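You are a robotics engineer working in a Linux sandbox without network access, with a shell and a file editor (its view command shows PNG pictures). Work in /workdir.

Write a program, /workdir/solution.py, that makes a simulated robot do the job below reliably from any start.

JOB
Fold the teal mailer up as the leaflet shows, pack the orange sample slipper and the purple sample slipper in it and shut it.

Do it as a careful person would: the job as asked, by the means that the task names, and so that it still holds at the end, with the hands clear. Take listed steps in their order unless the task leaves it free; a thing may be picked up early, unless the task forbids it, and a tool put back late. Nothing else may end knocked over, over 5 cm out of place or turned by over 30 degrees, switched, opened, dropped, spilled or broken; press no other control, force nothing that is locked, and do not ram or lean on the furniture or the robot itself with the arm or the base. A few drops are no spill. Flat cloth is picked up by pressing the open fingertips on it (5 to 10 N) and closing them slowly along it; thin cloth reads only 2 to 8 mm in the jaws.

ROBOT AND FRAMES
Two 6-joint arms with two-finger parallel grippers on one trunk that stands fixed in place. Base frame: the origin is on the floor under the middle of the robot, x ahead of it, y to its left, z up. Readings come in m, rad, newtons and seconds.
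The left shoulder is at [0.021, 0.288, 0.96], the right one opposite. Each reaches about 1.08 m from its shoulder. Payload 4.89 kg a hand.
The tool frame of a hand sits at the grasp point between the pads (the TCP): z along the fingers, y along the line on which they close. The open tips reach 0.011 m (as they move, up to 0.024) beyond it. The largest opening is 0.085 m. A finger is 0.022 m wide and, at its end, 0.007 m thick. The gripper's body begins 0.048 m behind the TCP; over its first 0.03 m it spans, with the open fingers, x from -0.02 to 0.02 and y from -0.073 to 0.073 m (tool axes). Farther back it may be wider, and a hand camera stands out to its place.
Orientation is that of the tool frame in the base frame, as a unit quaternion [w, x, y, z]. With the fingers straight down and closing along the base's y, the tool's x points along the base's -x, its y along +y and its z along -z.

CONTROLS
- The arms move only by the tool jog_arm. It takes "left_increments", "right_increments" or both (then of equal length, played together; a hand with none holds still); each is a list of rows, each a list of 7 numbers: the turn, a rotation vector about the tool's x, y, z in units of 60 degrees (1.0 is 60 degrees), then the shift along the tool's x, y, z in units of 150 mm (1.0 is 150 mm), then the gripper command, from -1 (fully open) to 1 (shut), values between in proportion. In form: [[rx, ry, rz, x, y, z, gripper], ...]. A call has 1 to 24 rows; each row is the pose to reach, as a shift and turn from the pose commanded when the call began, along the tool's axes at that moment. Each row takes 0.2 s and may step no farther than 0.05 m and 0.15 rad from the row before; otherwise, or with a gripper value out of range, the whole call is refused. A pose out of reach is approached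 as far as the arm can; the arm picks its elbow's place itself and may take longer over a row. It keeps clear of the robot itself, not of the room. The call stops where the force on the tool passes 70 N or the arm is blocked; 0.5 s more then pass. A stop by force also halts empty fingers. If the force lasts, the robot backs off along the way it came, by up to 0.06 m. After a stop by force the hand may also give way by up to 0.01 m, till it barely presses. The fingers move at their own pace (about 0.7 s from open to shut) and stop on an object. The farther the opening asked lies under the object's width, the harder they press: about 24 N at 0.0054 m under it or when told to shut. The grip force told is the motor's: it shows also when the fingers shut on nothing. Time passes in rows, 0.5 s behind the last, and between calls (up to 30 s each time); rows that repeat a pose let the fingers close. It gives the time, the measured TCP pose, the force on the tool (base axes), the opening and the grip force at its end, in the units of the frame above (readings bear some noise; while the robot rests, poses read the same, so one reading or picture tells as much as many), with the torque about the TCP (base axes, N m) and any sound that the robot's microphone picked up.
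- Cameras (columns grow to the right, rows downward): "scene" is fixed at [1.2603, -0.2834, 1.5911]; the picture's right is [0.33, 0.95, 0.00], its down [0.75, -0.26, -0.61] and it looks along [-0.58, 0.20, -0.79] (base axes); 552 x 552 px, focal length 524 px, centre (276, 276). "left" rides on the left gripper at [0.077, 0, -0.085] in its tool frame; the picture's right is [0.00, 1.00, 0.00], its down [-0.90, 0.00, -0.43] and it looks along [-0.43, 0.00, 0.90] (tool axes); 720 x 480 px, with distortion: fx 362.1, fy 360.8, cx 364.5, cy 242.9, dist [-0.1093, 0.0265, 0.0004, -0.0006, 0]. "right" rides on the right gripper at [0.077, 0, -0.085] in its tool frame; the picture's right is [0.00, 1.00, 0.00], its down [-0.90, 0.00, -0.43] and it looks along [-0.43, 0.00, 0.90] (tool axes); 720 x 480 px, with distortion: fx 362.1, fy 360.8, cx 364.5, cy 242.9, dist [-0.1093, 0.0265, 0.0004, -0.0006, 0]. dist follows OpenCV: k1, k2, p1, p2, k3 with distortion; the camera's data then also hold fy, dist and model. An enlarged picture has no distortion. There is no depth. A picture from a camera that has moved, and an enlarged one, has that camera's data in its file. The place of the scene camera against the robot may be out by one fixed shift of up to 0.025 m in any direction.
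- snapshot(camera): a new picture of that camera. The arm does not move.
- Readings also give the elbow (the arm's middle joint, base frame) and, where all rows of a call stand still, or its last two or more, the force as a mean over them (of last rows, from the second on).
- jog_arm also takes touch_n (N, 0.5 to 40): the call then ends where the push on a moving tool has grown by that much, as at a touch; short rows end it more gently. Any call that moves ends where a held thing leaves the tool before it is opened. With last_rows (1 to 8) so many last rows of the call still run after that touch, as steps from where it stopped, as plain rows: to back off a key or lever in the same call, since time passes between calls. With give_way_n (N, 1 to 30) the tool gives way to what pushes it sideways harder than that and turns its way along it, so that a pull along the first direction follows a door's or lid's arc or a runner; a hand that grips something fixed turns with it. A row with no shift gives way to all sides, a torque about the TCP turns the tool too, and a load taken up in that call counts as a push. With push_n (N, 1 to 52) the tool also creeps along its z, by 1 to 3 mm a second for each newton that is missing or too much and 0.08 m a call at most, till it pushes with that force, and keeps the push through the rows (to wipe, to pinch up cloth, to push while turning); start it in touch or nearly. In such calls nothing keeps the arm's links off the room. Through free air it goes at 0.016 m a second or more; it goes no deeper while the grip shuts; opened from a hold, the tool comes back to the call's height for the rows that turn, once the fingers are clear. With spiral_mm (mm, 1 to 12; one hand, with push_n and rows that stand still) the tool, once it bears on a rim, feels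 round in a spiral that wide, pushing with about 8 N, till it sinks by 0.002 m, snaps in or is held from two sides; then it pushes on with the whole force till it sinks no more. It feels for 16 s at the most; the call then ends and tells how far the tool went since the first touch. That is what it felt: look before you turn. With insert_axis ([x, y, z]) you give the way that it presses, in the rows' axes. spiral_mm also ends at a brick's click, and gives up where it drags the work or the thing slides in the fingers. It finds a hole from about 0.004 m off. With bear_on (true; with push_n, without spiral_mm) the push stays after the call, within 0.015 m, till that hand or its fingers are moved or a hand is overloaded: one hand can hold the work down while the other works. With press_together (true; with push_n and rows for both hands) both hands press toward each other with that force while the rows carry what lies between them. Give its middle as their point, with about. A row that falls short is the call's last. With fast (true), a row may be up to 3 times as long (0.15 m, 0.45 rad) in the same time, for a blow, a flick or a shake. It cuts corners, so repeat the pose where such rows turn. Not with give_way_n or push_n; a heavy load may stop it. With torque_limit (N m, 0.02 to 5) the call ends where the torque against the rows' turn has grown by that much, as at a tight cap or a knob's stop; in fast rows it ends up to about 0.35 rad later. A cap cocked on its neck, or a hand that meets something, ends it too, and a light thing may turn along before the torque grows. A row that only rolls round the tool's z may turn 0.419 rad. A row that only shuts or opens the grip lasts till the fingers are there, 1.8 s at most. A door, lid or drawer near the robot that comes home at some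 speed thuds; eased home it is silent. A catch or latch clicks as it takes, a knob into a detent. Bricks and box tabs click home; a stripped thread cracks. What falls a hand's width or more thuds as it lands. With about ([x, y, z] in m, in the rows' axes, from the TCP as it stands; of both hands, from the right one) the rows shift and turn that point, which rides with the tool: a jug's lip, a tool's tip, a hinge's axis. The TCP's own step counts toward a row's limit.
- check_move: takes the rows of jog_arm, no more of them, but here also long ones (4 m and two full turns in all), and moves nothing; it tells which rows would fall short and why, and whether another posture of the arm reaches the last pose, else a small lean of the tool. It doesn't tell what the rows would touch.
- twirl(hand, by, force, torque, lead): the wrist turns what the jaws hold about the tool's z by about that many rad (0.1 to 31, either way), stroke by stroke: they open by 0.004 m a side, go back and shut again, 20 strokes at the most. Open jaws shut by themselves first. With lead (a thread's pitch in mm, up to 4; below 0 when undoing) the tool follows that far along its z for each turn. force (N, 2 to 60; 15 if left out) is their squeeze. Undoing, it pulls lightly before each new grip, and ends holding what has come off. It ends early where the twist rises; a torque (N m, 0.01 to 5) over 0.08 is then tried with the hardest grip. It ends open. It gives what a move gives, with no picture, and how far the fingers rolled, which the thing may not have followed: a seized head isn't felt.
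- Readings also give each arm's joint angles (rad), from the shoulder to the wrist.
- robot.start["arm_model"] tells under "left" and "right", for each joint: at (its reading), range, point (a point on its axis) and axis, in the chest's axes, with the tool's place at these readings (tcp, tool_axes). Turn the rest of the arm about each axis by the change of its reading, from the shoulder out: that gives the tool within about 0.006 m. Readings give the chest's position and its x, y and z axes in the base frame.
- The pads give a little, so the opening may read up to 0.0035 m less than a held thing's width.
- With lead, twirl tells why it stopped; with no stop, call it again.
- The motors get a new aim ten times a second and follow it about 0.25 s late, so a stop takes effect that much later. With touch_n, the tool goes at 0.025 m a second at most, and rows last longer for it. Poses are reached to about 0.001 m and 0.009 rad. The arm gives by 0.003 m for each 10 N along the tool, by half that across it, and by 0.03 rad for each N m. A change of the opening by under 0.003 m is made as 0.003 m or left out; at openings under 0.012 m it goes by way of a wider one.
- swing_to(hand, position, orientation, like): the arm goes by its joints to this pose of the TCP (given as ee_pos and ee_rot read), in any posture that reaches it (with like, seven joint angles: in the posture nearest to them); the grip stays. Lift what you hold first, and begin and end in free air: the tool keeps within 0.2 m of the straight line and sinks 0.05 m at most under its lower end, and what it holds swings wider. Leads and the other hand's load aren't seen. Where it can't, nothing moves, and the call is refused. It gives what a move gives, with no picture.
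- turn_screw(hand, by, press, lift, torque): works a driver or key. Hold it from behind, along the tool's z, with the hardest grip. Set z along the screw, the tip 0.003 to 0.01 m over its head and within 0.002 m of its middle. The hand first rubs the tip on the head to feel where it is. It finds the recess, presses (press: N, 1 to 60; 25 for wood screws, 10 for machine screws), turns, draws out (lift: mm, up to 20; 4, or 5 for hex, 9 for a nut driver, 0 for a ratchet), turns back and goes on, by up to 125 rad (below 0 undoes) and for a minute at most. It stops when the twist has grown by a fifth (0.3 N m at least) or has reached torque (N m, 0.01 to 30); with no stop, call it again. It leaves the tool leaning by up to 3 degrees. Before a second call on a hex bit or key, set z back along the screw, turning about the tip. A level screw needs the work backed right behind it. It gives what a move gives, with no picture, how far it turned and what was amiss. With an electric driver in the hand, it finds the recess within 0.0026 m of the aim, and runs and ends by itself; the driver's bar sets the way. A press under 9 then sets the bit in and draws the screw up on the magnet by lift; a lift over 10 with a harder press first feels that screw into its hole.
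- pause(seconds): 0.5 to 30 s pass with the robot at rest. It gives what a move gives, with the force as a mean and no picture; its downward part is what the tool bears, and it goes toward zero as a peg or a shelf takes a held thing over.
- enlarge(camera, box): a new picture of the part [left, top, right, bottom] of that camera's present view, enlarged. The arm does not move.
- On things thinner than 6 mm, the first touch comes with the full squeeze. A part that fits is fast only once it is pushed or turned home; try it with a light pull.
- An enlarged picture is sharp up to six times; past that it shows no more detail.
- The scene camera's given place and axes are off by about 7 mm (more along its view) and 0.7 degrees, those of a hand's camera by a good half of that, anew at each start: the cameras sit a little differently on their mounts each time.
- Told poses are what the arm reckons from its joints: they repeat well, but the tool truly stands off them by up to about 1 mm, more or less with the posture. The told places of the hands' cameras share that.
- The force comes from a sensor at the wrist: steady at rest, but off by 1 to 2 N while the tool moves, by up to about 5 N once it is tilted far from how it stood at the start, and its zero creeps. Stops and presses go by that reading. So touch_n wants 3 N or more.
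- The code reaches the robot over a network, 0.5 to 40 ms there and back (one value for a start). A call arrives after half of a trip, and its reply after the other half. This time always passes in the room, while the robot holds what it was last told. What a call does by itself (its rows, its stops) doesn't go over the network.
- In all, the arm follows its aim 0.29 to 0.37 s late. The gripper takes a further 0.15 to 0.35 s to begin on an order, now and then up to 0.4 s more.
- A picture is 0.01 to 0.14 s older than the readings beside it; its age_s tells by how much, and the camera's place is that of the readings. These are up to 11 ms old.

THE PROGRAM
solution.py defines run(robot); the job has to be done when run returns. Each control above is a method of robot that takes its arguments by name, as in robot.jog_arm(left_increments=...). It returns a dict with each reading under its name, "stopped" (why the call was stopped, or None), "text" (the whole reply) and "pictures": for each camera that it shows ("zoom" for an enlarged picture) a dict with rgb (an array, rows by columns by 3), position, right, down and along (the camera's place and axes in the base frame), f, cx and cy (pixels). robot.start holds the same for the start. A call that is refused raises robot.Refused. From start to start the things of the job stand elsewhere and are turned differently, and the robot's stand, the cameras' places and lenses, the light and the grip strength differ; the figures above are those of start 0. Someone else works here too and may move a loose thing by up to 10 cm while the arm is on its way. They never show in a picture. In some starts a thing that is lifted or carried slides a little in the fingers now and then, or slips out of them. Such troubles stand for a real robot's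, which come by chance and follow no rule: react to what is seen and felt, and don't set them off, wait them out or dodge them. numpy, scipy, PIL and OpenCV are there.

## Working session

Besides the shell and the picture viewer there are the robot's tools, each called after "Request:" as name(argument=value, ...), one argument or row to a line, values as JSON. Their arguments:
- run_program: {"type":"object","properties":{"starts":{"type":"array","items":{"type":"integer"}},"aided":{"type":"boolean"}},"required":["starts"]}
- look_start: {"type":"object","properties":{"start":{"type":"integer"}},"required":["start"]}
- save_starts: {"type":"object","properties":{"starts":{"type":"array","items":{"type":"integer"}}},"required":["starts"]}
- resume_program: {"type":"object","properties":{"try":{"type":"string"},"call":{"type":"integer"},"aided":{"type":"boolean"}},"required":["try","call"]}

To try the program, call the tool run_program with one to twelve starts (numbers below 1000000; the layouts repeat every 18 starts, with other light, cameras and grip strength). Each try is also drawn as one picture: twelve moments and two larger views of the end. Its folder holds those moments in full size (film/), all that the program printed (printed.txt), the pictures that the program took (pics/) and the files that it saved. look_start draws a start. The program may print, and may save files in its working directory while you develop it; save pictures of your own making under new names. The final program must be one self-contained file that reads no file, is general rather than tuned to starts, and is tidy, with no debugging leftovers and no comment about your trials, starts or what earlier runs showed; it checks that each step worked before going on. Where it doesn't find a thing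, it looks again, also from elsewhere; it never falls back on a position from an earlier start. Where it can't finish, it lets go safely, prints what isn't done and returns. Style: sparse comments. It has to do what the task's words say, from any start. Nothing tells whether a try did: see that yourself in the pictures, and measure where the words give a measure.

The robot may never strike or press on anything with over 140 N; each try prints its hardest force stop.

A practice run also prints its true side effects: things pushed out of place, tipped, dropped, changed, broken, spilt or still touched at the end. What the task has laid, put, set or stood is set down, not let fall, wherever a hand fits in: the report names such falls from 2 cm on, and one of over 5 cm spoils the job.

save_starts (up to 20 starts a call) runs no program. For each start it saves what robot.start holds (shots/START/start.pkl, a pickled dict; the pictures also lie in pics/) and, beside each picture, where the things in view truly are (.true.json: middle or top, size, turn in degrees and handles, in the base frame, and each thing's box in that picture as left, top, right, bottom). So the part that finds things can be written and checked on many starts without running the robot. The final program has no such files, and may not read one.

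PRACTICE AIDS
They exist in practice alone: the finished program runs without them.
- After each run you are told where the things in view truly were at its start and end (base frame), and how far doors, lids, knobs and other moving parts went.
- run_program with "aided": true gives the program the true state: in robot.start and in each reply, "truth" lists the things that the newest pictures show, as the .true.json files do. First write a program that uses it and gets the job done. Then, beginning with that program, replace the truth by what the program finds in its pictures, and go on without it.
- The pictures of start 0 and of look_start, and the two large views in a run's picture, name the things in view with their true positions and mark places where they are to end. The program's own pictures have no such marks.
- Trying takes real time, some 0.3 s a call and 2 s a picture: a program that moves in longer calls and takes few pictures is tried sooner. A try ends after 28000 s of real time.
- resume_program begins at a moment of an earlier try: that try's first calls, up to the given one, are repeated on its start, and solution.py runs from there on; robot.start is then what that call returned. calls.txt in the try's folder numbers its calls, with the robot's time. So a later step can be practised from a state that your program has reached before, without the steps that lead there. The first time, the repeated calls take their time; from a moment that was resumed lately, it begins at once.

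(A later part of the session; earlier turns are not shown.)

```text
truly, parts that move: teal mailer left front ear turns from 90 (shut) to 0 (open) degrees: -0 at the start, -78.9 to 168 on the way, 89.6 at the end; teal mailer left inner wall turns from 90 (shut) to 0 (open) degrees: 0 at the start, 0 to 110.9 on the way, 91.8 at the end; teal mailer left wall top turns from 90 (shut) to 0 (open) degrees: 0 at the start, 0 to 98.6 on the way, 87.5 at the end; teal mailer tuck flap turns from 90 (shut) to 0 (open) degrees: -0 at the start, -0 to 108 on the way, 88.5 at the end; teal mailer left outer wall turns from 90 (shut) to 0 (open) degrees: 0 at the start, 0 to 90.4 on the way, 89.6 at the end; teal mailer right lid wing turns from 90 (shut) to 0 (open) degrees: 0 at the start, 0 to 167.9 on the way, 89.1 at the end; teal mailer lid turns from 90 (shut) to 0 (open) degrees: -0 at the start, -13.1 to 91.1 on the way, 91.1 at the end; teal mailer front wall turns from 90 (shut) to 0 (open) degrees: 0 at the start, 0 to 162.4 on the way, 89.3 at the end
The mailer is folded, packed and shut.

start 124: the program ran to its end; ended at 750 s after 435 calls; force stops 0; side effects: none; picture: runs/066_start124/film.png
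truly, at the start (base frame, m): teal mailer middle [0.693, -0.048, 0.741], turned 56.0 degrees; orange sample slipper middle [0.363, 0.027, 0.761], turned -125.0 degrees; teal mailer inside top [0.69, -0.046, 0.743], turned 56.0 degrees; purple sample slipper middle [0.947, -0.03, 0.761], turned -10.0 degrees; mailer leaflet middle [0.765, 0.386, 0.873], turned -3.0 degrees; teal mailer right lid wing middle [0.592, 0.158, 0.741], turned to 0.0 degrees (shut 90.0, open 0.0); teal mailer right back ear middle [0.683, 0.113, 0.741], turned to 0.0 degrees (shut 90.0, open 0.0); teal mailer right inner wall middle [0.808, 0.121, 0.741], turned to 0.0 degrees (shut 90.0, open 0.0); teal mailer right wall top middle [0.788, 0.092, 0.741], turned to 0.0 degrees (shut 90.0, open 0.0); teal mailer right outer wall middle [0.768, 0.062, 0.741], turned to 0.0 degrees (shut 90.0, open 0.0); teal mailer lid middle [0.529, 0.063, 0.741], turned to -0.0 degrees (shut 90.0, open 0.0); teal mailer back wall middle [0.61, 0.008, 0.741], turned to -0.0 degrees (shut 90.0, open 0.0); teal mailer left inner wall middle [0.578, -0.217, 0.741], turned to 0.0 degrees (shut 90.0, open 0.0); teal mailer left wall top middle [0.598, -0.188, 0.741], turned to 0.0 degrees (shut 90.0, open 0.0); teal mailer left front ear middle [0.703, -0.209, 0.741], turned to -0.0 degrees (shut 90.0, open 0.0); teal mailer tuck flap middle [0.451, 0.117, 0.741], turned to 0.0 degrees (shut 90.0, open 0.0)
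truly, at the end (base frame, m): teal mailer middle [0.483, -0.031, 0.741], turned -89.0 degrees; teal mailer left wall top middle [0.481, 0.067, 0.807], turned to 86.2 degrees (shut 90.0, open 0.0); teal mailer right wall top middle [0.484, -0.129, 0.807], turned to 86.7 degrees (shut 90.0, open 0.0); teal mailer left lid wing middle [0.481, 0.059, 0.78], turned to 89.1 degrees (shut 90.0, open 0.0); teal mailer right lid wing middle [0.484, -0.121, 0.78], turned to 89.1 degrees (shut 90.0, open 0.0); teal mailer left outer wall middle [0.481, 0.07, 0.774], turned to 89.6 degrees (shut 90.0, open 0.0); teal mailer left inner wall middle [0.481, 0.063, 0.775], turned to 93.1 degrees (shut 90.0, open 0.0); teal mailer right outer wall middle [0.485, -0.132, 0.774], turned to 89.6 degrees (shut 90.0, open 0.0); teal mailer right inner wall middle [0.484, -0.125, 0.775], turned to 92.7 degrees (shut 90.0, open 0.0); teal mailer lid middle [0.483, -0.031, 0.804], turned to 91.0 degrees (shut 90.0, open 0.0); teal mailer front wall middle [0.415, -0.032, 0.774], turned to 89.3 degrees (shut 90.0, open 0.0); teal mailer tuck flap middle [0.418, -0.032, 0.773], turned to 88.6 degrees (shut 90.0, open 0.0); teal mailer back wall middle [0.55, -0.03, 0.774], turned to 91.0 degrees (shut 90.0, open 0.0)
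truly, parts that move: teal mailer right lid wing turns from 90 (shut) to 0 (open) degrees: 0 at the start, -0.3 to 166.4 on the way, 89.1 at the end; teal mailer right back ear turns from 90 (shut) to 0 (open) degrees: 0 at the start, -63.1 to 165.9 on the way, 89.6 at the end; teal mailer right inner wall turns from 90 (shut) to 0 (open) degrees: 0 at the start, 0 to 107.6 on the way, 92.7 at the end; teal mailer right wall top turns from 90 (shut) to 0 (open) degrees: 0 at the start, 0 to 99.5 on the way, 86.7 at the end; teal mailer right outer wall turns from 90 (shut) to 0 (open) degrees: 0 at the start, -0.1 to 90.4 on the way, 89.6 at the end; teal mailer lid turns from 90 (shut) to 0 (open) degrees: -0 at the start, -10 to 91 on the way, 91 at the end; teal mailer back wall turns from 90 (shut) to 0 (open) degrees: -0 at the start, -0 to 159.7 on the way, 91 at the end; teal mailer left inner wall turns from 90 (shut) to 0 (open) degrees: 0 at the start, 0 to 110.7 on the way, 93.1 at the end
The mailer is folded, packed and shut.
```

```bash
cd /workdir && ls runs | tail -20 && wc -l src/* && ls runs/066_start114 runs/066_start114/pics | head -80
```

```text
058_start112
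059_start41
060_start41
061_start41
062_start41
063_start41
064_start41
065_start36
066_start113
066_start114
066_start115
066_start116
066_start117
066_start118
066_start119
066_start120
066_start121
066_start122
066_start123
066_start124
      0 src/__pycache__
    294 src/a_geometry.py
    244 src/b_motion.py
    202 src/c_paths.py
    151 src/d_views.py
    284 src/e_fit.py
    189 src/f_sight.py
    291 src/g_steps.py
    130 src/h_plan.py
    215 src/i_pack.py
    143 src/j_job.py
   2143 totalwc: src/__pycache__: Is a directory
```

```bash
cd /workdir && cat src/a_geometry.py src/b_motion.py src/c_paths.py
```

```text
"""Folds the teal mailer, packs both slippers in it and shuts it. Lengths are in mm, angles in degrees."""
import contextlib
import copy
import functools
import itertools
import re

import cv2
import numpy as np
from scipy.spatial.distance import cdist
from scipy.spatial.transform import Rotation

UP = np.array([0.0, 0.0, 1.0])
HANDS = ("left", "right")
OTHER = {"left": "right", "right": "left"}
SIGN = {"left": -1, "right": 1}
SLIPPERS = ("orange", "purple")


class Trouble(Exception):
    """A step did not go as it should."""


def sin(a):
    return np.sin(np.radians(a))


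def cos(a):
    return np.cos(np.radians(a))


def bearing(v):
    return np.degrees(np.arctan2(v[1], v[0]))


def wrap(a, period=360):
    return (a + period / 2) % period - period / 2


def length(v):
    return np.linalg.norm(v, axis=-1)


def unit(v):
    return v / np.maximum(length(v), 1e-9)[..., None]


def heading(a):
    return np.array([cos(a), sin(a), 0.0])


def turn(axis, a):
    return Rotation.from_rotvec(np.radians(a) * np.asarray(axis, float)).as_matrix()


def frame(origin, axes=np.eye(3)):
    T = np.eye(4)
    T[:3, :3], T[:3, 3] = axes, origin
    return T


def apply(T, points):
    return np.asarray(points, float) @ T[:3, :3].T + T[:3, 3]


def placed(x, y, z, yaw):
    return frame([x, y, z], turn(UP, yaw))


def yaw_of(T):
    return bearing(T[:, 0])


def is_level(T):
    return T[2, 2] > 0.9999


def apart(A, B):
    """How far two frames differ, with each degree of yaw counted as 2 mm."""
    return length((A - B)[:3, 3]) + 2 * abs(wrap(yaw_of(A) - yaw_of(B)))


def grid(*axes):
    return np.stack(np.meshgrid(*axes, indexing="ij"), -1)


# The mailer's own frame: x along its long side, y towards the lid, z up from the table.
CARD = 3.0
HALF_X, HALF_Y = 100.5, 67.6
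WALL, EAR_X, WING_X, TUCK_Y = 64.7, 97.3, 89.5, 264.0
LID_Y = HALF_Y + WALL
SIDE, STRIP, INNER = 65.1, 6.9, 62.2


def blank():
    """Each panel of the flat blank: its parent, a point on its crease, the way it extends, its outline."""
    def band(x, y0, y1):
        return [(-x, y0), (x, y0), (x, y1), (-x, y1)]

    corner = [(61.3 + 22 * cos(a), 300 + 22 * sin(a)) for a in (0, 30, 60, 90)]
    tuck = [(83.3, TUCK_Y)] + corner
    panels = {
        "base": (None, None, None, band(HALF_X, -HALF_Y, HALF_Y)),
        "front": ("base", (0, -HALF_Y), 270, band(EAR_X, -LID_Y, -HALF_Y)),
        "back": ("base", (0, HALF_Y), 90, band(EAR_X, HALF_Y, LID_Y)),
        "lid": ("back", (0, LID_Y), 90, band(WING_X, LID_Y, TUCK_Y)),
        "tuck": ("lid", (0, TUCK_Y), 90, tuck + [(-x, y) for x, y in tuck[::-1]]),
    }
    ear = [(EAR_X, 70.5), (157, 70.5), (160.5, 74), (160.5, 114.5), (134, 128), (EAR_X, 130.5)]
    wing = [(WING_X, 135.5), (100, 137.5), (112, 146), (122, 156), (133, 171), (144, 191), (144, 237.5),
            (WING_X, 256.5)]
    a, b, c = HALF_X + SIDE, HALF_X + SIDE + STRIP, HALF_X + SIDE + STRIP + INNER
    for sx, s in ((1, "right"), (-1, "left")):
        for name, parent, crease, outline in (
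                ("front ear", "front", EAR_X, [(x, -y) for x, y in ear]),
                ("back ear", "back", EAR_X, ear),
                ("wing", "lid", WING_X, wing),
                ("wall", "base", HALF_X, [(HALF_X, -69), (a, -69), (a, 69), (HALF_X, 69)]),
                ("strip", s + " wall", a, [(a, -64.7), (b, -64.7), (b, 64.7), (a, 64.7)]),
                ("inner", s + " strip", b, [(b, -64.5), (c, -61.5), (c, 61.5), (b, 64.5)])):
            panels[f"{s} {name}"] = (parent, (sx * crease, 0), 90 - 90 * sx, [(sx * x, y) for x, y in outline])
    for name, (parent, crease, out, outline) in panels.items():
        outline = np.array(outline, float)
        if cv2.contourArea(outline.astype(np.float32), True) < 0:
            outline = outline[::-1]
        panels[name] = (parent, crease, out, outline)
    return panels


PANELS = blank()


def panel_frames(folds):
    """Where each panel of the flat blank goes when the creases stand at these angles."""
    frames = {}
    for name, (parent, crease, out, _) in PANELS.items():
        if parent is None:
            frames[name] = np.eye(4)
            continue
        R, pivot = turn(heading(out - 90), folds.get(name, 0)), np.r_[crease, CARD / 2]
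        frames[name] = frames[parent] @ frame(pivot - R @ pivot, R)
    return frames


def outside(outline, xy):
    """How far points lie outside a convex, anticlockwise outline."""
    edge = np.roll(outline, -1, 0) - outline
    normal = unit(np.c_[edge[:, 1], -edge[:, 0]])
    return (xy @ normal.T - (normal * outline).sum(1)).max(-1)


def card_distance(points, frames, skip=()):
    nearest = np.full(points.shape[:-1], np.inf)
    for name, T in frames.items():
        if name not in skip:
            p = (points - T[:3, 3]) @ T[:3, :3]
            along, across = outside(PANELS[name][3], p[..., :2]), np.abs(p[..., 2] - CARD / 2) - CARD / 2
            nearest = np.minimum(nearest, np.hypot(np.maximum(along, 0), np.maximum(across, 0)))
    return nearest


def card_outline(folds):
    """Points along the edges of all panels."""
    edges = {name: np.linspace(outline, np.roll(outline, 1, 0), 2, endpoint=False).reshape(-1, 2)
             for name, (*_, outline) in PANELS.items()}
    return np.vstack([apply(T, np.c_[edges[name], np.zeros(len(edges[name]))])
                      for name, T in panel_frames(folds).items()])


# A hand's pose is six numbers and the opening: the fingertips' middle, the lean of the hand's
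# body from upright along x and y, and the bearing of its camera side.
def pose(tip, camera, lean=0, towards=0, width=0):
    return np.r_[tip, lean * cos(towards), lean * sin(towards), camera, width]


def moved(p, shift=(0, 0, 0), width=None):
    p = np.array(p, float)
    p[..., :3] += shift
    if width is not None:
        p[..., 6] = width
    return p


def carried(T, p):
    """The same poses with the frame T applied to them."""
    p = np.array(p, float)
    p[..., :3] = apply(T, p[..., :3])
    if not is_level(T):
        return pose_from_axes(p[..., :3], T[:3, :3] @ tool_axes(p), p[..., 6])
    p[..., 3:5] = p[..., 3:5] @ T[:2, :2].T
    p[..., 5] += yaw_of(T)
    return p


def tool_axes(p):
    p = np.asarray(p, float)
    c, s, o = cos(p[..., 5]), sin(p[..., 5]), np.zeros(p.shape[:-1])
    upright = np.stack([np.stack([c, s, o], -1), np.stack([s, -c, o], -1), np.stack([o, o, o - 1], -1)], -1)
    lean = np.radians(np.stack([-p[..., 4], p[..., 3], o], -1))
    return Rotation.from_rotvec(lean.reshape(-1, 3)).as_matrix().reshape(upright.shape) @ upright


def backed(p, distance):
    return moved(p, -distance * tool_axes(p)[..., 2])


def pose_from_axes(tip, R, width):
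    up, p = -R[..., 2], np.zeros((*tip.shape[:-1], 7))
    p[..., :3], p[..., 6] = tip, width
    p[..., 3:5] = unit(up[..., :2]) * np.degrees(np.arctan2(length(up[..., :2]), up[..., 2]))[..., None]
    p[..., 5] = -bearing((tool_axes(p) * R[..., :1]).sum(-2).T)
    return p


def finger_length(width):
    """How far the fingertips reach beyond the TCP; they swing forward as they close."""
    return np.sqrt(57.5 ** 2 - (width / 2 - 5.7) ** 2) - 33


def tcp_of(p):
    R = tool_axes(p)
    return p[..., :3] - R[..., 2] * finger_length(p[..., 6])[..., None], R


def resample(path, step=8.0, degrees=4.0):
    path = np.asarray(path, float)
    out = [path[:1]]
    for a, b in zip(path[:-1], path[1:]):
        n = int(np.ceil(max(length(b[:3] - a[:3]) / step, length(b[3:6] - a[3:6]) / degrees, 1)))
        out.append(a + (b - a) * (np.arange(1, n + 1) / n)[:, None])
    return np.concatenate(out)


def hand_spheres(width):
    """Balls that cover a hand, in its tool frame: x, y, z, radius."""
    y, z, shut = width / 2, finger_length(width), 1 - width / 85
    knuckle = np.array([0, 62 - 7 * shut, -87 + 24 * shut, 10])
    elbow = np.array([0, y + 24, z - 51, 10])
    half = [elbow, knuckle, (elbow + knuckle) / 2, (0, 40, -80, 12)]
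    for x in (-1, 1):
        half += [(7 * x, y + 3, z - 4, 4.3), (6 * x, y + 3.5, z - 11, 5.3), (4 * x, y + 6, z - 21, 8),
                 (4 * x, y + 6, z - 32, 8), (11 * x, y + 7, z - 44, 9), (11 * x, (y + 20) / 2, z / 2 - 61, 9)]
    half = np.array(half, float)
    body = [(0, 0, -96, 34), (0, 0, -122, 42), (0, 0, -150, 43), (0, 0, -178, 43), (0, 0, -208, 43),
            (0, 0, -242, 46), (0, 0, -270, 46), (80, 0, -100, 25), (52, 0, -112, 14), (-43, 0, -91, 19),
            (-43, 0, -112, 19)]
    return np.concatenate([half, half * [1, -1, 1, 1], body])


class Arm:
    """Closed-form kinematics of one arm, elbow up."""

    def __init__(self, model, chest):
        p = np.array(model["point"]) * 1000
        across = np.array(model["axis"][1])
        self.base = chest + p[0]
        self.shoulder_side, self.elbow_side, self.wrist_side = (p[[1, 3, 5]] - p[0]) @ across
        flat = p - np.outer((p - p[0]) @ across, across)
        self.upper, self.fore = length(flat[3] - flat[1]), length(flat[4] - flat[3])
        self.link = np.array(model["axis"][5]) @ (p[6] - p[5]) * np.sign(model["axis"][0][2]) * -1
        self.hand = (np.array(model["tcp"]) * 1000 - p[5]) @ np.array(model["tool_axes"][2])
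        self.load = np.zeros((0, 4))

    def solve(self, p):
        """The reach to spare, the wrist's roll and the balls that cover arm and hand at these poses."""
        p = np.atleast_2d(p)
        tcp, R = tcp_of(p)
        wrist = tcp - self.hand * R[..., 2]
        d = wrist - self.base
        a = np.arctan2(d[:, 1], d[:, 0]) - np.arcsin(np.clip(self.wrist_side / length(d[:, :2]), -1, 1))
        ahead, across = np.c_[np.cos(a), np.sin(a), 0 * a], np.c_[-np.sin(a), np.cos(a), 0 * a]
        link = unit(np.cross(R[..., 2], across))
        corner = wrist - self.link * link
        f, h = ((corner - self.base) * ahead).sum(1), corner[:, 2] - self.base[2]
        span = np.hypot(f, h)
        rise = np.arctan2(h, f) + np.arccos(np.clip(
            (self.upper ** 2 + span ** 2 - self.fore ** 2) / (2 * self.upper * span), -1, 1))
        elbow = self.base + self.upper * (ahead * np.cos(rise)[:, None] + UP * np.sin(rise)[:, None])
        roll = np.degrees(np.arctan2((link * R[..., 1]).sum(1), -(link * R[..., 0]).sum(1)))
        shoulder, inner = across * self.shoulder_side, across * self.elbow_side
        end = corner - across * (self.wrist_side - self.elbow_side)
        links = [(self.base + shoulder * 1.1, elbow + shoulder * 1.1, 6, 62), (elbow + inner, end, 8, 52),
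                 (end - shoulder * 0.1, corner, 3, 47), (corner - 15 * link, wrist, 3, 47),
                 (self.base + shoulder * 1.2, elbow + shoulder * 1.2, 2, 68)]
        balls = [np.c_[u + (v - u) * t, np.full(len(p), r)] for u, v, n, r in links for t in np.linspace(0, 1, n)]
        widths, index = np.unique(np.round(p[:, 6] / 3) * 3, return_inverse=True)
        hand = np.array([np.vstack([hand_spheres(min(w, 85)), self.load]) for w in widths])[index]
        hand[..., :3] = tcp[:, None] + hand[..., :3] @ R.transpose(0, 2, 1)
        beside = hand[..., :3] - (self.base + shoulder * 1.1)[:, None]
        along = unit(elbow - self.base)[:, None]
        beside -= along * (beside * along).sum(-1, keepdims=True).clip(0, self.upper)
        spare = np.minimum.reduce([self.upper + self.fore - span, span - 165, length(d[:, :2]) - 228,
                                   (length(beside) - hand[..., 3]).min(1) - 104])
        return spare, roll, np.concatenate([hand, np.stack(balls, 1)], 1)
from a_geometry import *


SLIPPER_HALF = np.array([69.5, 27.5])
SOLE = np.array([(k * x, k * y * side, z) for side in (-1, 1) for k, z in ((0.96, 1), (1, 14)) for x, y in (
    (-69, 5), (-65, 14), (-55, 21), (-40, 23), (28, 27), (50, 24), (60, 19), (66, 12), (69, 3))])
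STRAP = np.array([(x, half * cos(a), 14 + rise * sin(a)) for x, half, rise in ((-8, 24, 0), (8, 26, 27), (54, 22, 10))
                  for a in range(0, 181, 20)])
LEAFLET_WIDTH, LEAFLET_HEIGHT, LEAFLET_SLOPE = 420.0, 265.0, 62.0
TABLE_WIDTH = 770.0


def slipper_gap(T, points):
    p = np.abs((points - T[:3, 3]) @ T[:3, :3] - [0, 0, 21]) - [*SLIPPER_HALF - 12, 9]
    return length(p.clip(0)) - 12


def gap_between(balls, others):
    balls, others = balls.reshape(-1, 4), others.reshape(-1, 4)
    return (cdist(balls[:, :3], others[:, :3]) - others[:, 3] - balls[:, 3:]).min()


class World:
    """What is known of the table and the things on it. The leaflet's frame lies under its front edge."""

    def __init__(self):
        self.box, self.folds = np.eye(4), dict.fromkeys(PANELS, 0.0)
        self.leaflet, self.corner, self.slippers = None, None, {}

    @property
    def table(self):
        return self.box[2, 3]

    def over_base(self, point, margin=0):
        return bool(outside(PANELS["base"][3], apply(np.linalg.inv(self.box), point)[:2]) < margin)

    def at_mailer(self, T):
        """Whether a slipper in this place lies in the mailer or leans on it."""
        return self.over_base(T[:3, 3], 10 if is_level(T) else 80)

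    def in_box(self, name):
        return apply(np.linalg.inv(self.box) @ self.slippers[name], np.vstack([SOLE, STRAP]))

    def packed(self, name):
        return (np.abs(self.in_box(name)) < [HALF_X + 3, HALF_Y + 12, WALL + 10]).all()

    def clear_of_lid(self, name):
        points = self.in_box(name)
        return np.abs(points[:, 0]).max() < WING_X + 4 and points[:, 1].min() > 4 - HALF_Y and points[:, 2].max() < WALL

    def move_box(self, box):
        for name in filter(self.packed, self.slippers):
            self.slippers[name] = box @ np.linalg.inv(self.box) @ self.slippers[name]
        self.box = box

    def room_distance(self, points):
        p = apply(np.linalg.inv(self.leaflet), points)
        face = p[..., 2] * cos(LEAFLET_SLOPE) - p[..., 1] * sin(LEAFLET_SLOPE)
        leaflet = np.hypot(np.maximum(np.maximum(face, p[..., 2] - LEAFLET_HEIGHT), -p[..., 1]).clip(0),
                           (np.abs(p[..., 0]) - LEAFLET_WIDTH / 2).clip(0))
        wall = TABLE_WIDTH + 20 - apply(np.linalg.inv(self.corner), points)[..., 1]
        beam = np.hypot((points[..., 0] - 180).clip(0), (points[..., 2] - 810).clip(0))
        post = length(points[..., :2] - [20, 0]) - 35
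        return np.minimum.reduce([leaflet, wall, beam, post])

    def slipper_distance(self, points, skip=()):
        return np.minimum.reduce([np.full(points.shape[:-1], 1e3)] + [
            slipper_gap(T, points) for name, T in self.slippers.items() if name not in skip])

    def things_distance(self, points, folds=None, skip=()):
        nearest = np.minimum(points[..., 2] - self.table, self.slipper_distance(points, skip))
        local = apply(np.linalg.inv(self.box), points)
        near = length(local - [0, 40, 0]) < 400
        if "box" not in skip:
            card = card_distance(local[near], panel_frames(folds or self.folds), skip)
            nearest[near] = np.minimum(nearest[near], card)
        return nearest

    def support(self, points):
        """How far points lie inside the table's free edges."""
< truncated lines 375-450 >
...f h in rows else wanted[h][None] for h in HANDS}
                return self.play(remaining, step, degrees, 0, loose and count > 1, **options)
        return False

    def adopt(self, h):
        """Takes the place where the hand stands for the one that it was sent to."""
        p, width = self.measured(h), self.aim[h][6]
        self.aim[h] = moved(p, tool_axes(p)[:, 2] * (finger_length(width) - finger_length(p[6])), width)

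    def go(self, h, *path, **options):
        return self.play({h: np.vstack(path)}, **options)

    def shift(self, h, by=(0, 0, 0), width=None, **options):
        return self.go(h, moved(self.aim[h], by, width), **options)

    def clearance(self, h, path, other=None, folds=None, skip=(), blunt=False):
        """For each pose: the least room left round the arm, in mm; negative if it cannot be taken."""
        spare, roll, balls = self.arms[h].solve(path)
        centres, radii = balls[..., :3], balls[..., 3]
        theirs = self.arms[OTHER[h]].solve(self.aim[OTHER[h]] if other is None else other)[2][0]
        arms = (cdist(centres.reshape(-1, 3), theirs[:, :3]) - theirs[:, 3]).min(1).reshape(radii.shape)
        room = self.world.room_distance(centres) - radii
        things = self.world.things_distance(centres, folds, skip) - radii
        if blunt:
            things[(radii < 8.5) & (centres[..., 2] < self.world.table + 30)] += 15
        return np.minimum.reduce([room.min(1) - 10, things.min(1), (arms - radii).min(1) - 10, spare,
                                  (171 - np.abs(roll)) * 3])

    def ease(self, h, path, skip=()):
        """Like clearance, but without regard to the mailer and the other arm."""
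        spare, roll, balls = self.arms[h].solve(path)
        centres = balls[..., :3]
        room = np.minimum(self.world.room_distance(centres) - 15, self.world.slipper_distance(centres, skip))
        return np.minimum.reduce([(room - balls[..., 3]).min(1), spare - 8, (166 - np.abs(roll)) * 3])

    def slack(self, h, way, margin, **options):
        """By how much a way keeps more than this margin of room round the arm. Less will do near its ends."""
        dense = resample(np.c_[way[:, :5], np.unwrap(way[:, 5], period=360), way[:, 6]], 12, 6)
        if np.abs(self.arms[h].solve(dense)[1]).max() > 174:
            return -np.inf
        gone, room = np.r_[0, np.cumsum(length(np.diff(dense[:, :6], axis=0)))], self.clearance(h, dense, **options)
        near_ends = np.minimum(room[0] + 0.15 * gone, room[-1] + 0.15 * (gone[-1] - gone)) - 3
        return (room - np.minimum(near_ends, margin)).min()

    def route(self, h, goal, skip=(), margin=22):
        """Finds a way through free air: back out, cross over at some height, and go in."""
        start = self.aim[h]
        if self.clearance(h, goal, skip=skip)[0] < -6:
            raise Trouble(f"the {h} hand has no room at its goal")

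        def legs(p, height, along_tool, out):
            way = -tool_axes(p)[:, 2] if along_tool else UP
            rise = max(self.world.table + height - p[2], 0)
            first = moved(p, way * min(rise / way[2], out))
            return [first, moved(first, UP * max(self.world.table + height - first[2], 0))]

        def candidates():
            for height in (0, 45, 100, 160, 230, 300):
                for a, b in ((0, 0), (1, 1), (0, 1), (1, 0))[:4 if height else 1]:
                    yield legs(start, height, a, 90), legs(goal, height, b, 90), None
            for _ in range(150):
                height, a, b = self.random.uniform(20, 330), *self.random.integers(0, 2, 2)
                first, last = (legs(p, height, k, self.random.uniform(20, 150)) for p, k in ((start, a), (goal, b)))
                for leg in (first, last):
                    leg[1] = moved(leg[1], np.r_[self.random.normal(0, 50, 2), 0])
                yield first, last, np.r_[self.random.normal(0, 80, 2), self.random.uniform(0, 60)]

        best, near = (-np.inf, None), wrap(goal[5] - start[5])
        for first, last, detour in candidates():
            for turned in (near, near - 360 * np.sign(near)):
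                tail = np.vstack([last[::-1], goal])
                tail[:, 5] = start[5] + turned
                middle = (first[1] + tail[0]) / 2
                if detour is not None:
                    middle = moved(middle, detour) * [1, 1, 1, 0.3, 0.3, 1, 1]
                way = resample(np.vstack([start, *first, middle, tail]), 1e9, 90)
                best = max(best, (self.slack(h, way, margin, skip=skip), way), key=lambda found: found[0])
            if best[0] >= 0:
                break
        if best[0] < -margin / 2:
            raise Trouble(f"no free way for the {h} hand")
        way = best[1]
        return way[np.r_[True, length(np.diff(way, axis=0)) > 1e-6]]

    def travel(self, h, goal, skip=()):
        self.go(h, self.route(h, goal, skip), rest=1)
        if length(tcp_of(self.measured(h))[0] - tcp_of(self.aim[h])[0]) > 3:
            self.adopt(h)
            self.go(h, goal, step=10, rest=1)
from b_motion import *


# The hands' paths, in the mailer's frame, for its right side; the left side's are their mirror images.
def mirrored(path, sx):
    path = np.array(path, float)
    if sx < 0:
        path[..., [0, 3]] *= -1
        path[..., 5] = 180 - path[..., 5]
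    return path


def tip_radius(p, way):
    """How far the shut fingertips stand out from their middle in this direction."""
    R = tool_axes(p)
    return 11 * abs(way @ R[:, 0]) + 4.5 * abs(way @ R[:, 1])


def against(point, way, p):
    """The pose p, moved so that its fingertips touch a face at this point from the side that way points to."""
    return moved(p, point + way * tip_radius(p, way) - p[:3])


class Edge:
    """A flap's free edge, where the fingers can take it along by friction. It may be slanted to the crease."""

    def __init__(self, panel, crease, out, reach, side, width, slant=0):
        self.panel, self.pivot, self.reach, self.side, self.width = panel, np.r_[crease, 0.0], reach, side, width
        self.out, self.normal = heading(out), heading(out + slant)
        self.hand_over = np.degrees(np.array([0, 7.5, 9]) / reach)

    def state(self, folds):
        """The edge's angle over the table and its distance, seen from the crease."""
        middle = self.pivot + UP * CARD / 2
        d = apply(panel_frames(folds)[self.panel], middle + self.out * self.reach) - middle
        return bearing([d @ self.out, d[2]]), np.hypot(d @ self.out, d[2])

    def finger(self, angle, reach=None):
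        """One finger picks the edge off the table. The hand then tips and turns until the other one laps it."""
        reach, span, facing = self.reach if reach is None else reach, self.width + 7, bearing(self.normal)
        lap, gap = (np.interp(angle, self.hand_over, values) for values in ((-0.7, 6.5, 6.5), (2, 2, -0.7)))
        tilt, turned = np.degrees(np.arcsin([lap / span, gap / span]))
        p = pose(self.pivot + reach * (self.out * cos(angle) + UP * sin(angle)), facing - self.side * turned,
                 tilt, facing + self.side * 90, self.width)
        return moved(p, tool_axes(p) @ [11, self.side * span / 2, 0] - UP * lap
                     + self.normal * (CARD / 2 * sin(angle) + max(gap, 0)))

    def path(self, top):
        return np.array([self.finger(0, self.reach + 9)] + [self.finger(a) for a in (0, 10, top / 2, top)])


def front_edge(sx):
    return Edge("front", (sx * 18.5, -HALF_Y), 270, WALL, sx, 30)


def back_edge(sx):
    return Edge(HANDS[sx > 0] + " wing", (sx * 128, HALF_Y), 90, 243.1 - HALF_Y, -sx, 16, -sx * 19)


def side_edge(sx):
    return Edge(HANDS[sx > 0] + " inner", (sx * HALF_X, -15), 90 - 90 * sx, SIDE + STRIP + INNER, -sx, 24)


LID_END = Edge("tuck", (0, HALF_Y), 90, 254.4, 0, 0)


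def sweep_path(crease, out, reaches, laps, angles, leans, camera=None):
    """Pushes a flap over from behind, with the fingers lapping its free edge."""
    o, path = heading(out), []
    for a, lean, reach, lap in np.broadcast(angles, leans, reaches, laps):
        along, behind = o * cos(a) + UP * sin(a), o * sin(a) - UP * cos(a)
        touch = reach * along - lap * (o * sin(lean) + UP * cos(lean) if a < 90 - lean else along)
        tip = np.r_[crease, CARD / 2] + CARD / 2 * behind + touch + 11 * (o * cos(lean) - UP * sin(lean))
        path.append(pose(tip, out if camera is None else camera, lean, out))


def front_path(angles):
    return sweep_path((30, -HALF_Y), 270, WALL, np.interp(angles, [10, 25], [6, 13]), angles,
                      np.interp(angles, [65, 125], [14, 10]))


def back_path(angles):
    """Pushes the lid up by its end, then slides down it to fold the back wall itself."""
    return sweep_path((15, HALF_Y), 90, np.interp(angles, [60, 90, 110, 135], [LID_END.reach, 244, 244, 70]), 20,
                      angles, np.interp(angles, [60, 110], [0, 15]))


def upright_path():
    return sweep_path((50, HALF_Y), 90, LID_END.reach, 20, np.linspace(59.5, 89.5, 7), 0, 270)


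def ear_path(sy):
    """Swings an ear in and on flat against its wall. Behind the lid the hand leans round the wing."""
    stance = np.array([(-68, 20, 25, 335), (-51, 20, 25, 335), (-17, 26, 10, 340), (0, 31, 0, 335),
                       (34, 30, -19, 330), (68, 20, -20, 330), (119, 6, -15, 310), (172, 5, -25, 310)]
                      if sy > 0 else [(-68, 5, -3, 270), (0, 7, -3, 270), (90, 10, -6, 270), (172, 5, 8, 270)])
    path = []
    for e in np.linspace(-68, 172, 20):
        along, behind = heading(-sy * e), heading(sy * (90 - e))
        point = [EAR_X, sy * HALF_Y, 23] + along * np.interp(e, [0, 60], [50, 45]) + behind * CARD / 2
        hand = [np.interp(e, stance[:, 0], column) for column in stance.T[1:]]
        path.append(against(point, behind, np.r_[0, 0, 0, hand, 0]))


def roll_path(curled=False):
    """One open hand raises the side wall and rolls it over; the outer finger keeps the wall upright."""
    def inner_finger(x, z, width=56, lean=0):
        return pose([x + width / 2 * cos(lean), 0, z - width / 2 * sin(lean)], 270, lean, 0, width)

    def arc(*stops):
        return [inner_finger(100 - 48 * cos(a) + 6 * sin(a), 70 + 48 * sin(a), *hand) for a, *hand in stops]

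    if curled:
        path = [inner_finger(105, 77, 85, 35), inner_finger(48, 102, 85, 35)]
    else:
        path = [inner_finger(HALF_X + 12 + 134 * cos(a), 134 * sin(a) - 18.5) for a in np.arange(25, 91, 8.0)]
        path += arc((75, 62, 6), (60, 70, 14), (45, 78, 24), (33, 78, 33))
    path += arc((24, 59, 35), (12, 57, 28), (0, 56, 20))
    path += [inner_finger(*p) for p in ((50, 60, 56, 12), (52, 46, 54, 4), (56, 32, 50), (61, 15, 45))]


def wing_path():
    """Swings a wing in and on flat against the lid, pushing near the lid's crease so that the lid hardly gives."""
    stance = np.array([(-25, 5, 15, 260, 0), (0, 10, 20, 260, 0), (20, 15, 15, 255, 9), (40, 20, 10, 245, 8),
                       (70, 30, 0, 235, 3), (100, 33, -14, 235, 0), (130, 28, -20, 255, -5), (155, 20, -18, 260, -8),
                       (174, 15, -20, 260, -13)])
    path = []
    for w in np.linspace(-25, 174, 20):
        *hand, lid = [np.interp(w, stance[:, 0], column) for column in stance.T[1:]]
        T = panel_frames({"back": 90, "lid": lid, "right wing": w})["right wing"]
        path.append(against(apply(T, [WING_X + 33, LID_Y + 37, 0]), -T[:3, 2], np.r_[0, 0, 0, hand, 0]))


def tuck_path(lid):
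    """Buckles the tuck flap forward by pressing on its edge, then pushes it on by its face."""
    path = []
    for lid, tuck, squeeze in ((lid, 0, -8), (lid, 0, 3), (lid + 5, 5, 4), (6, 12, 5), (8, 25, 4), (10, 45, 2),
                               (12, 65, 1), (14, 77, 0), (20, 86, 0), (27, 95, 0), (33, 104, 0), (38, 110, 0)):
        T = panel_frames({"back": 90, "lid": lid, "tuck": tuck})["tuck"]
        p = pose([0, 0, 0], 270)
        path.append(moved(p, apply(T, [0, 322, 0]) + [0, 3, -squeeze] if lid + tuck < 90 else
                          apply(T, [0, 308, 0]) - [0, 11, 0]))


def shutting_path(camera):
    """With one finger on the lid and one on the tuck flap, leads the flap in behind the front wall."""
    path, width, lean = [], 42, 30
    for lid, tuck in ((12, 45), (18, 55), (24, 68), (30, 82), (40, 96), (50, 108), (58, 114), (64, 114), (68, 113),
                      (72, 110)):
        T = panel_frames({"back": 90, "lid": lid, "tuck": tuck})["tuck"]
        reach = min(width * cos(lid - lean) / sin(tuck) - 1.5, 40)
        front = apply(T, [0, TUCK_Y + reach, 0])
        path.append(pose(front + width / 2 * np.array([0, cos(lean), sin(lean)]), camera, lean, 270, width))
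    for lid, width, lean in ((73, 60, 22), (76, 75, 10), (82, 80, 0), (90, 80, 0)):
        rear = apply(panel_frames({"back": 90, "lid": lid})["lid"], [0, TUCK_Y - 33, 0])
        path.append(pose(rear - width / 2 * np.array([0, cos(lean), sin(lean)]), camera, lean, 270, width))


WALL_TOP = pose([-35, -HALF_Y, 67.7], 270, 20, 180)
BACKSTOP = pose([-8, 75.2, 35], 180, 42, 115)
LID_TOP = pose([0, -55, 68], 270)
SHOVES = np.array([[66, 0, 16 + 9 * abs(sin(lean)), pitch, lean, camera, 0]
                   for lean in (0, -15, 15, -30, 30) for pitch in (-20, -30) for camera in (90, 270)])


def on_side(T):
    """1 or -1 for a slipper that lies on its side with the strap to its left or right, and else 0."""
    return -int(T[2, 1] / 0.85)


def footing(T):
    """The frame in which a slipper's grips are given: its own, or a level one under it if it lies on its side."""
    return placed(*apply(T, UP * 20) - UP * 27, yaw_of(T)) if on_side(T) else T


def brought(T, goal):
    return goal @ np.linalg.inv(footing(T)) @ T


@functools.cache
def slipper_grips(tilted, side):
    """Ways to take a slipper, with x towards the toe, and how much speaks against each.
    Only a grip along the strap fits into the mailer. One across the sole turns the slipper square by itself."""
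    grips, straps = [], [(17, 8, 64, 0)] + [(14, 0, 60, 12)] * tilted
    for lean, camera in itertools.product((-56, -48, *range(-40, 41, 5), 48, 56), (0, 180)):
        if side:
            grips += [[-20, -11 * side, 34, lean, roll * side, camera, 30, abs(lean) / 5 + abs(roll - 8) / 2]
                      for roll in (-4, 8, 20)]
            continue
        for z, pitch, width, cost in straps:
            grips.append([31, 0, z + 9 * abs(sin(lean)), pitch, lean, camera + 90, width, cost + abs(lean) / 10])
        sole = np.r_[0, 0, 3 + 11 * abs(sin(lean)), lean, 0, camera, 82]
        for (x, cost), twist in itertools.product(((-20, 4), (-42, 5), (25, 6)), (0, -18, 18)):
            if lean % 10 != 5:
                grips.append([*carried(placed(x, 0, 0, twist), sole), cost + abs(lean) / 10 + abs(twist) / 4])
    return np.array(grips)[:, :7], np.array(grips)[:, 7]
```

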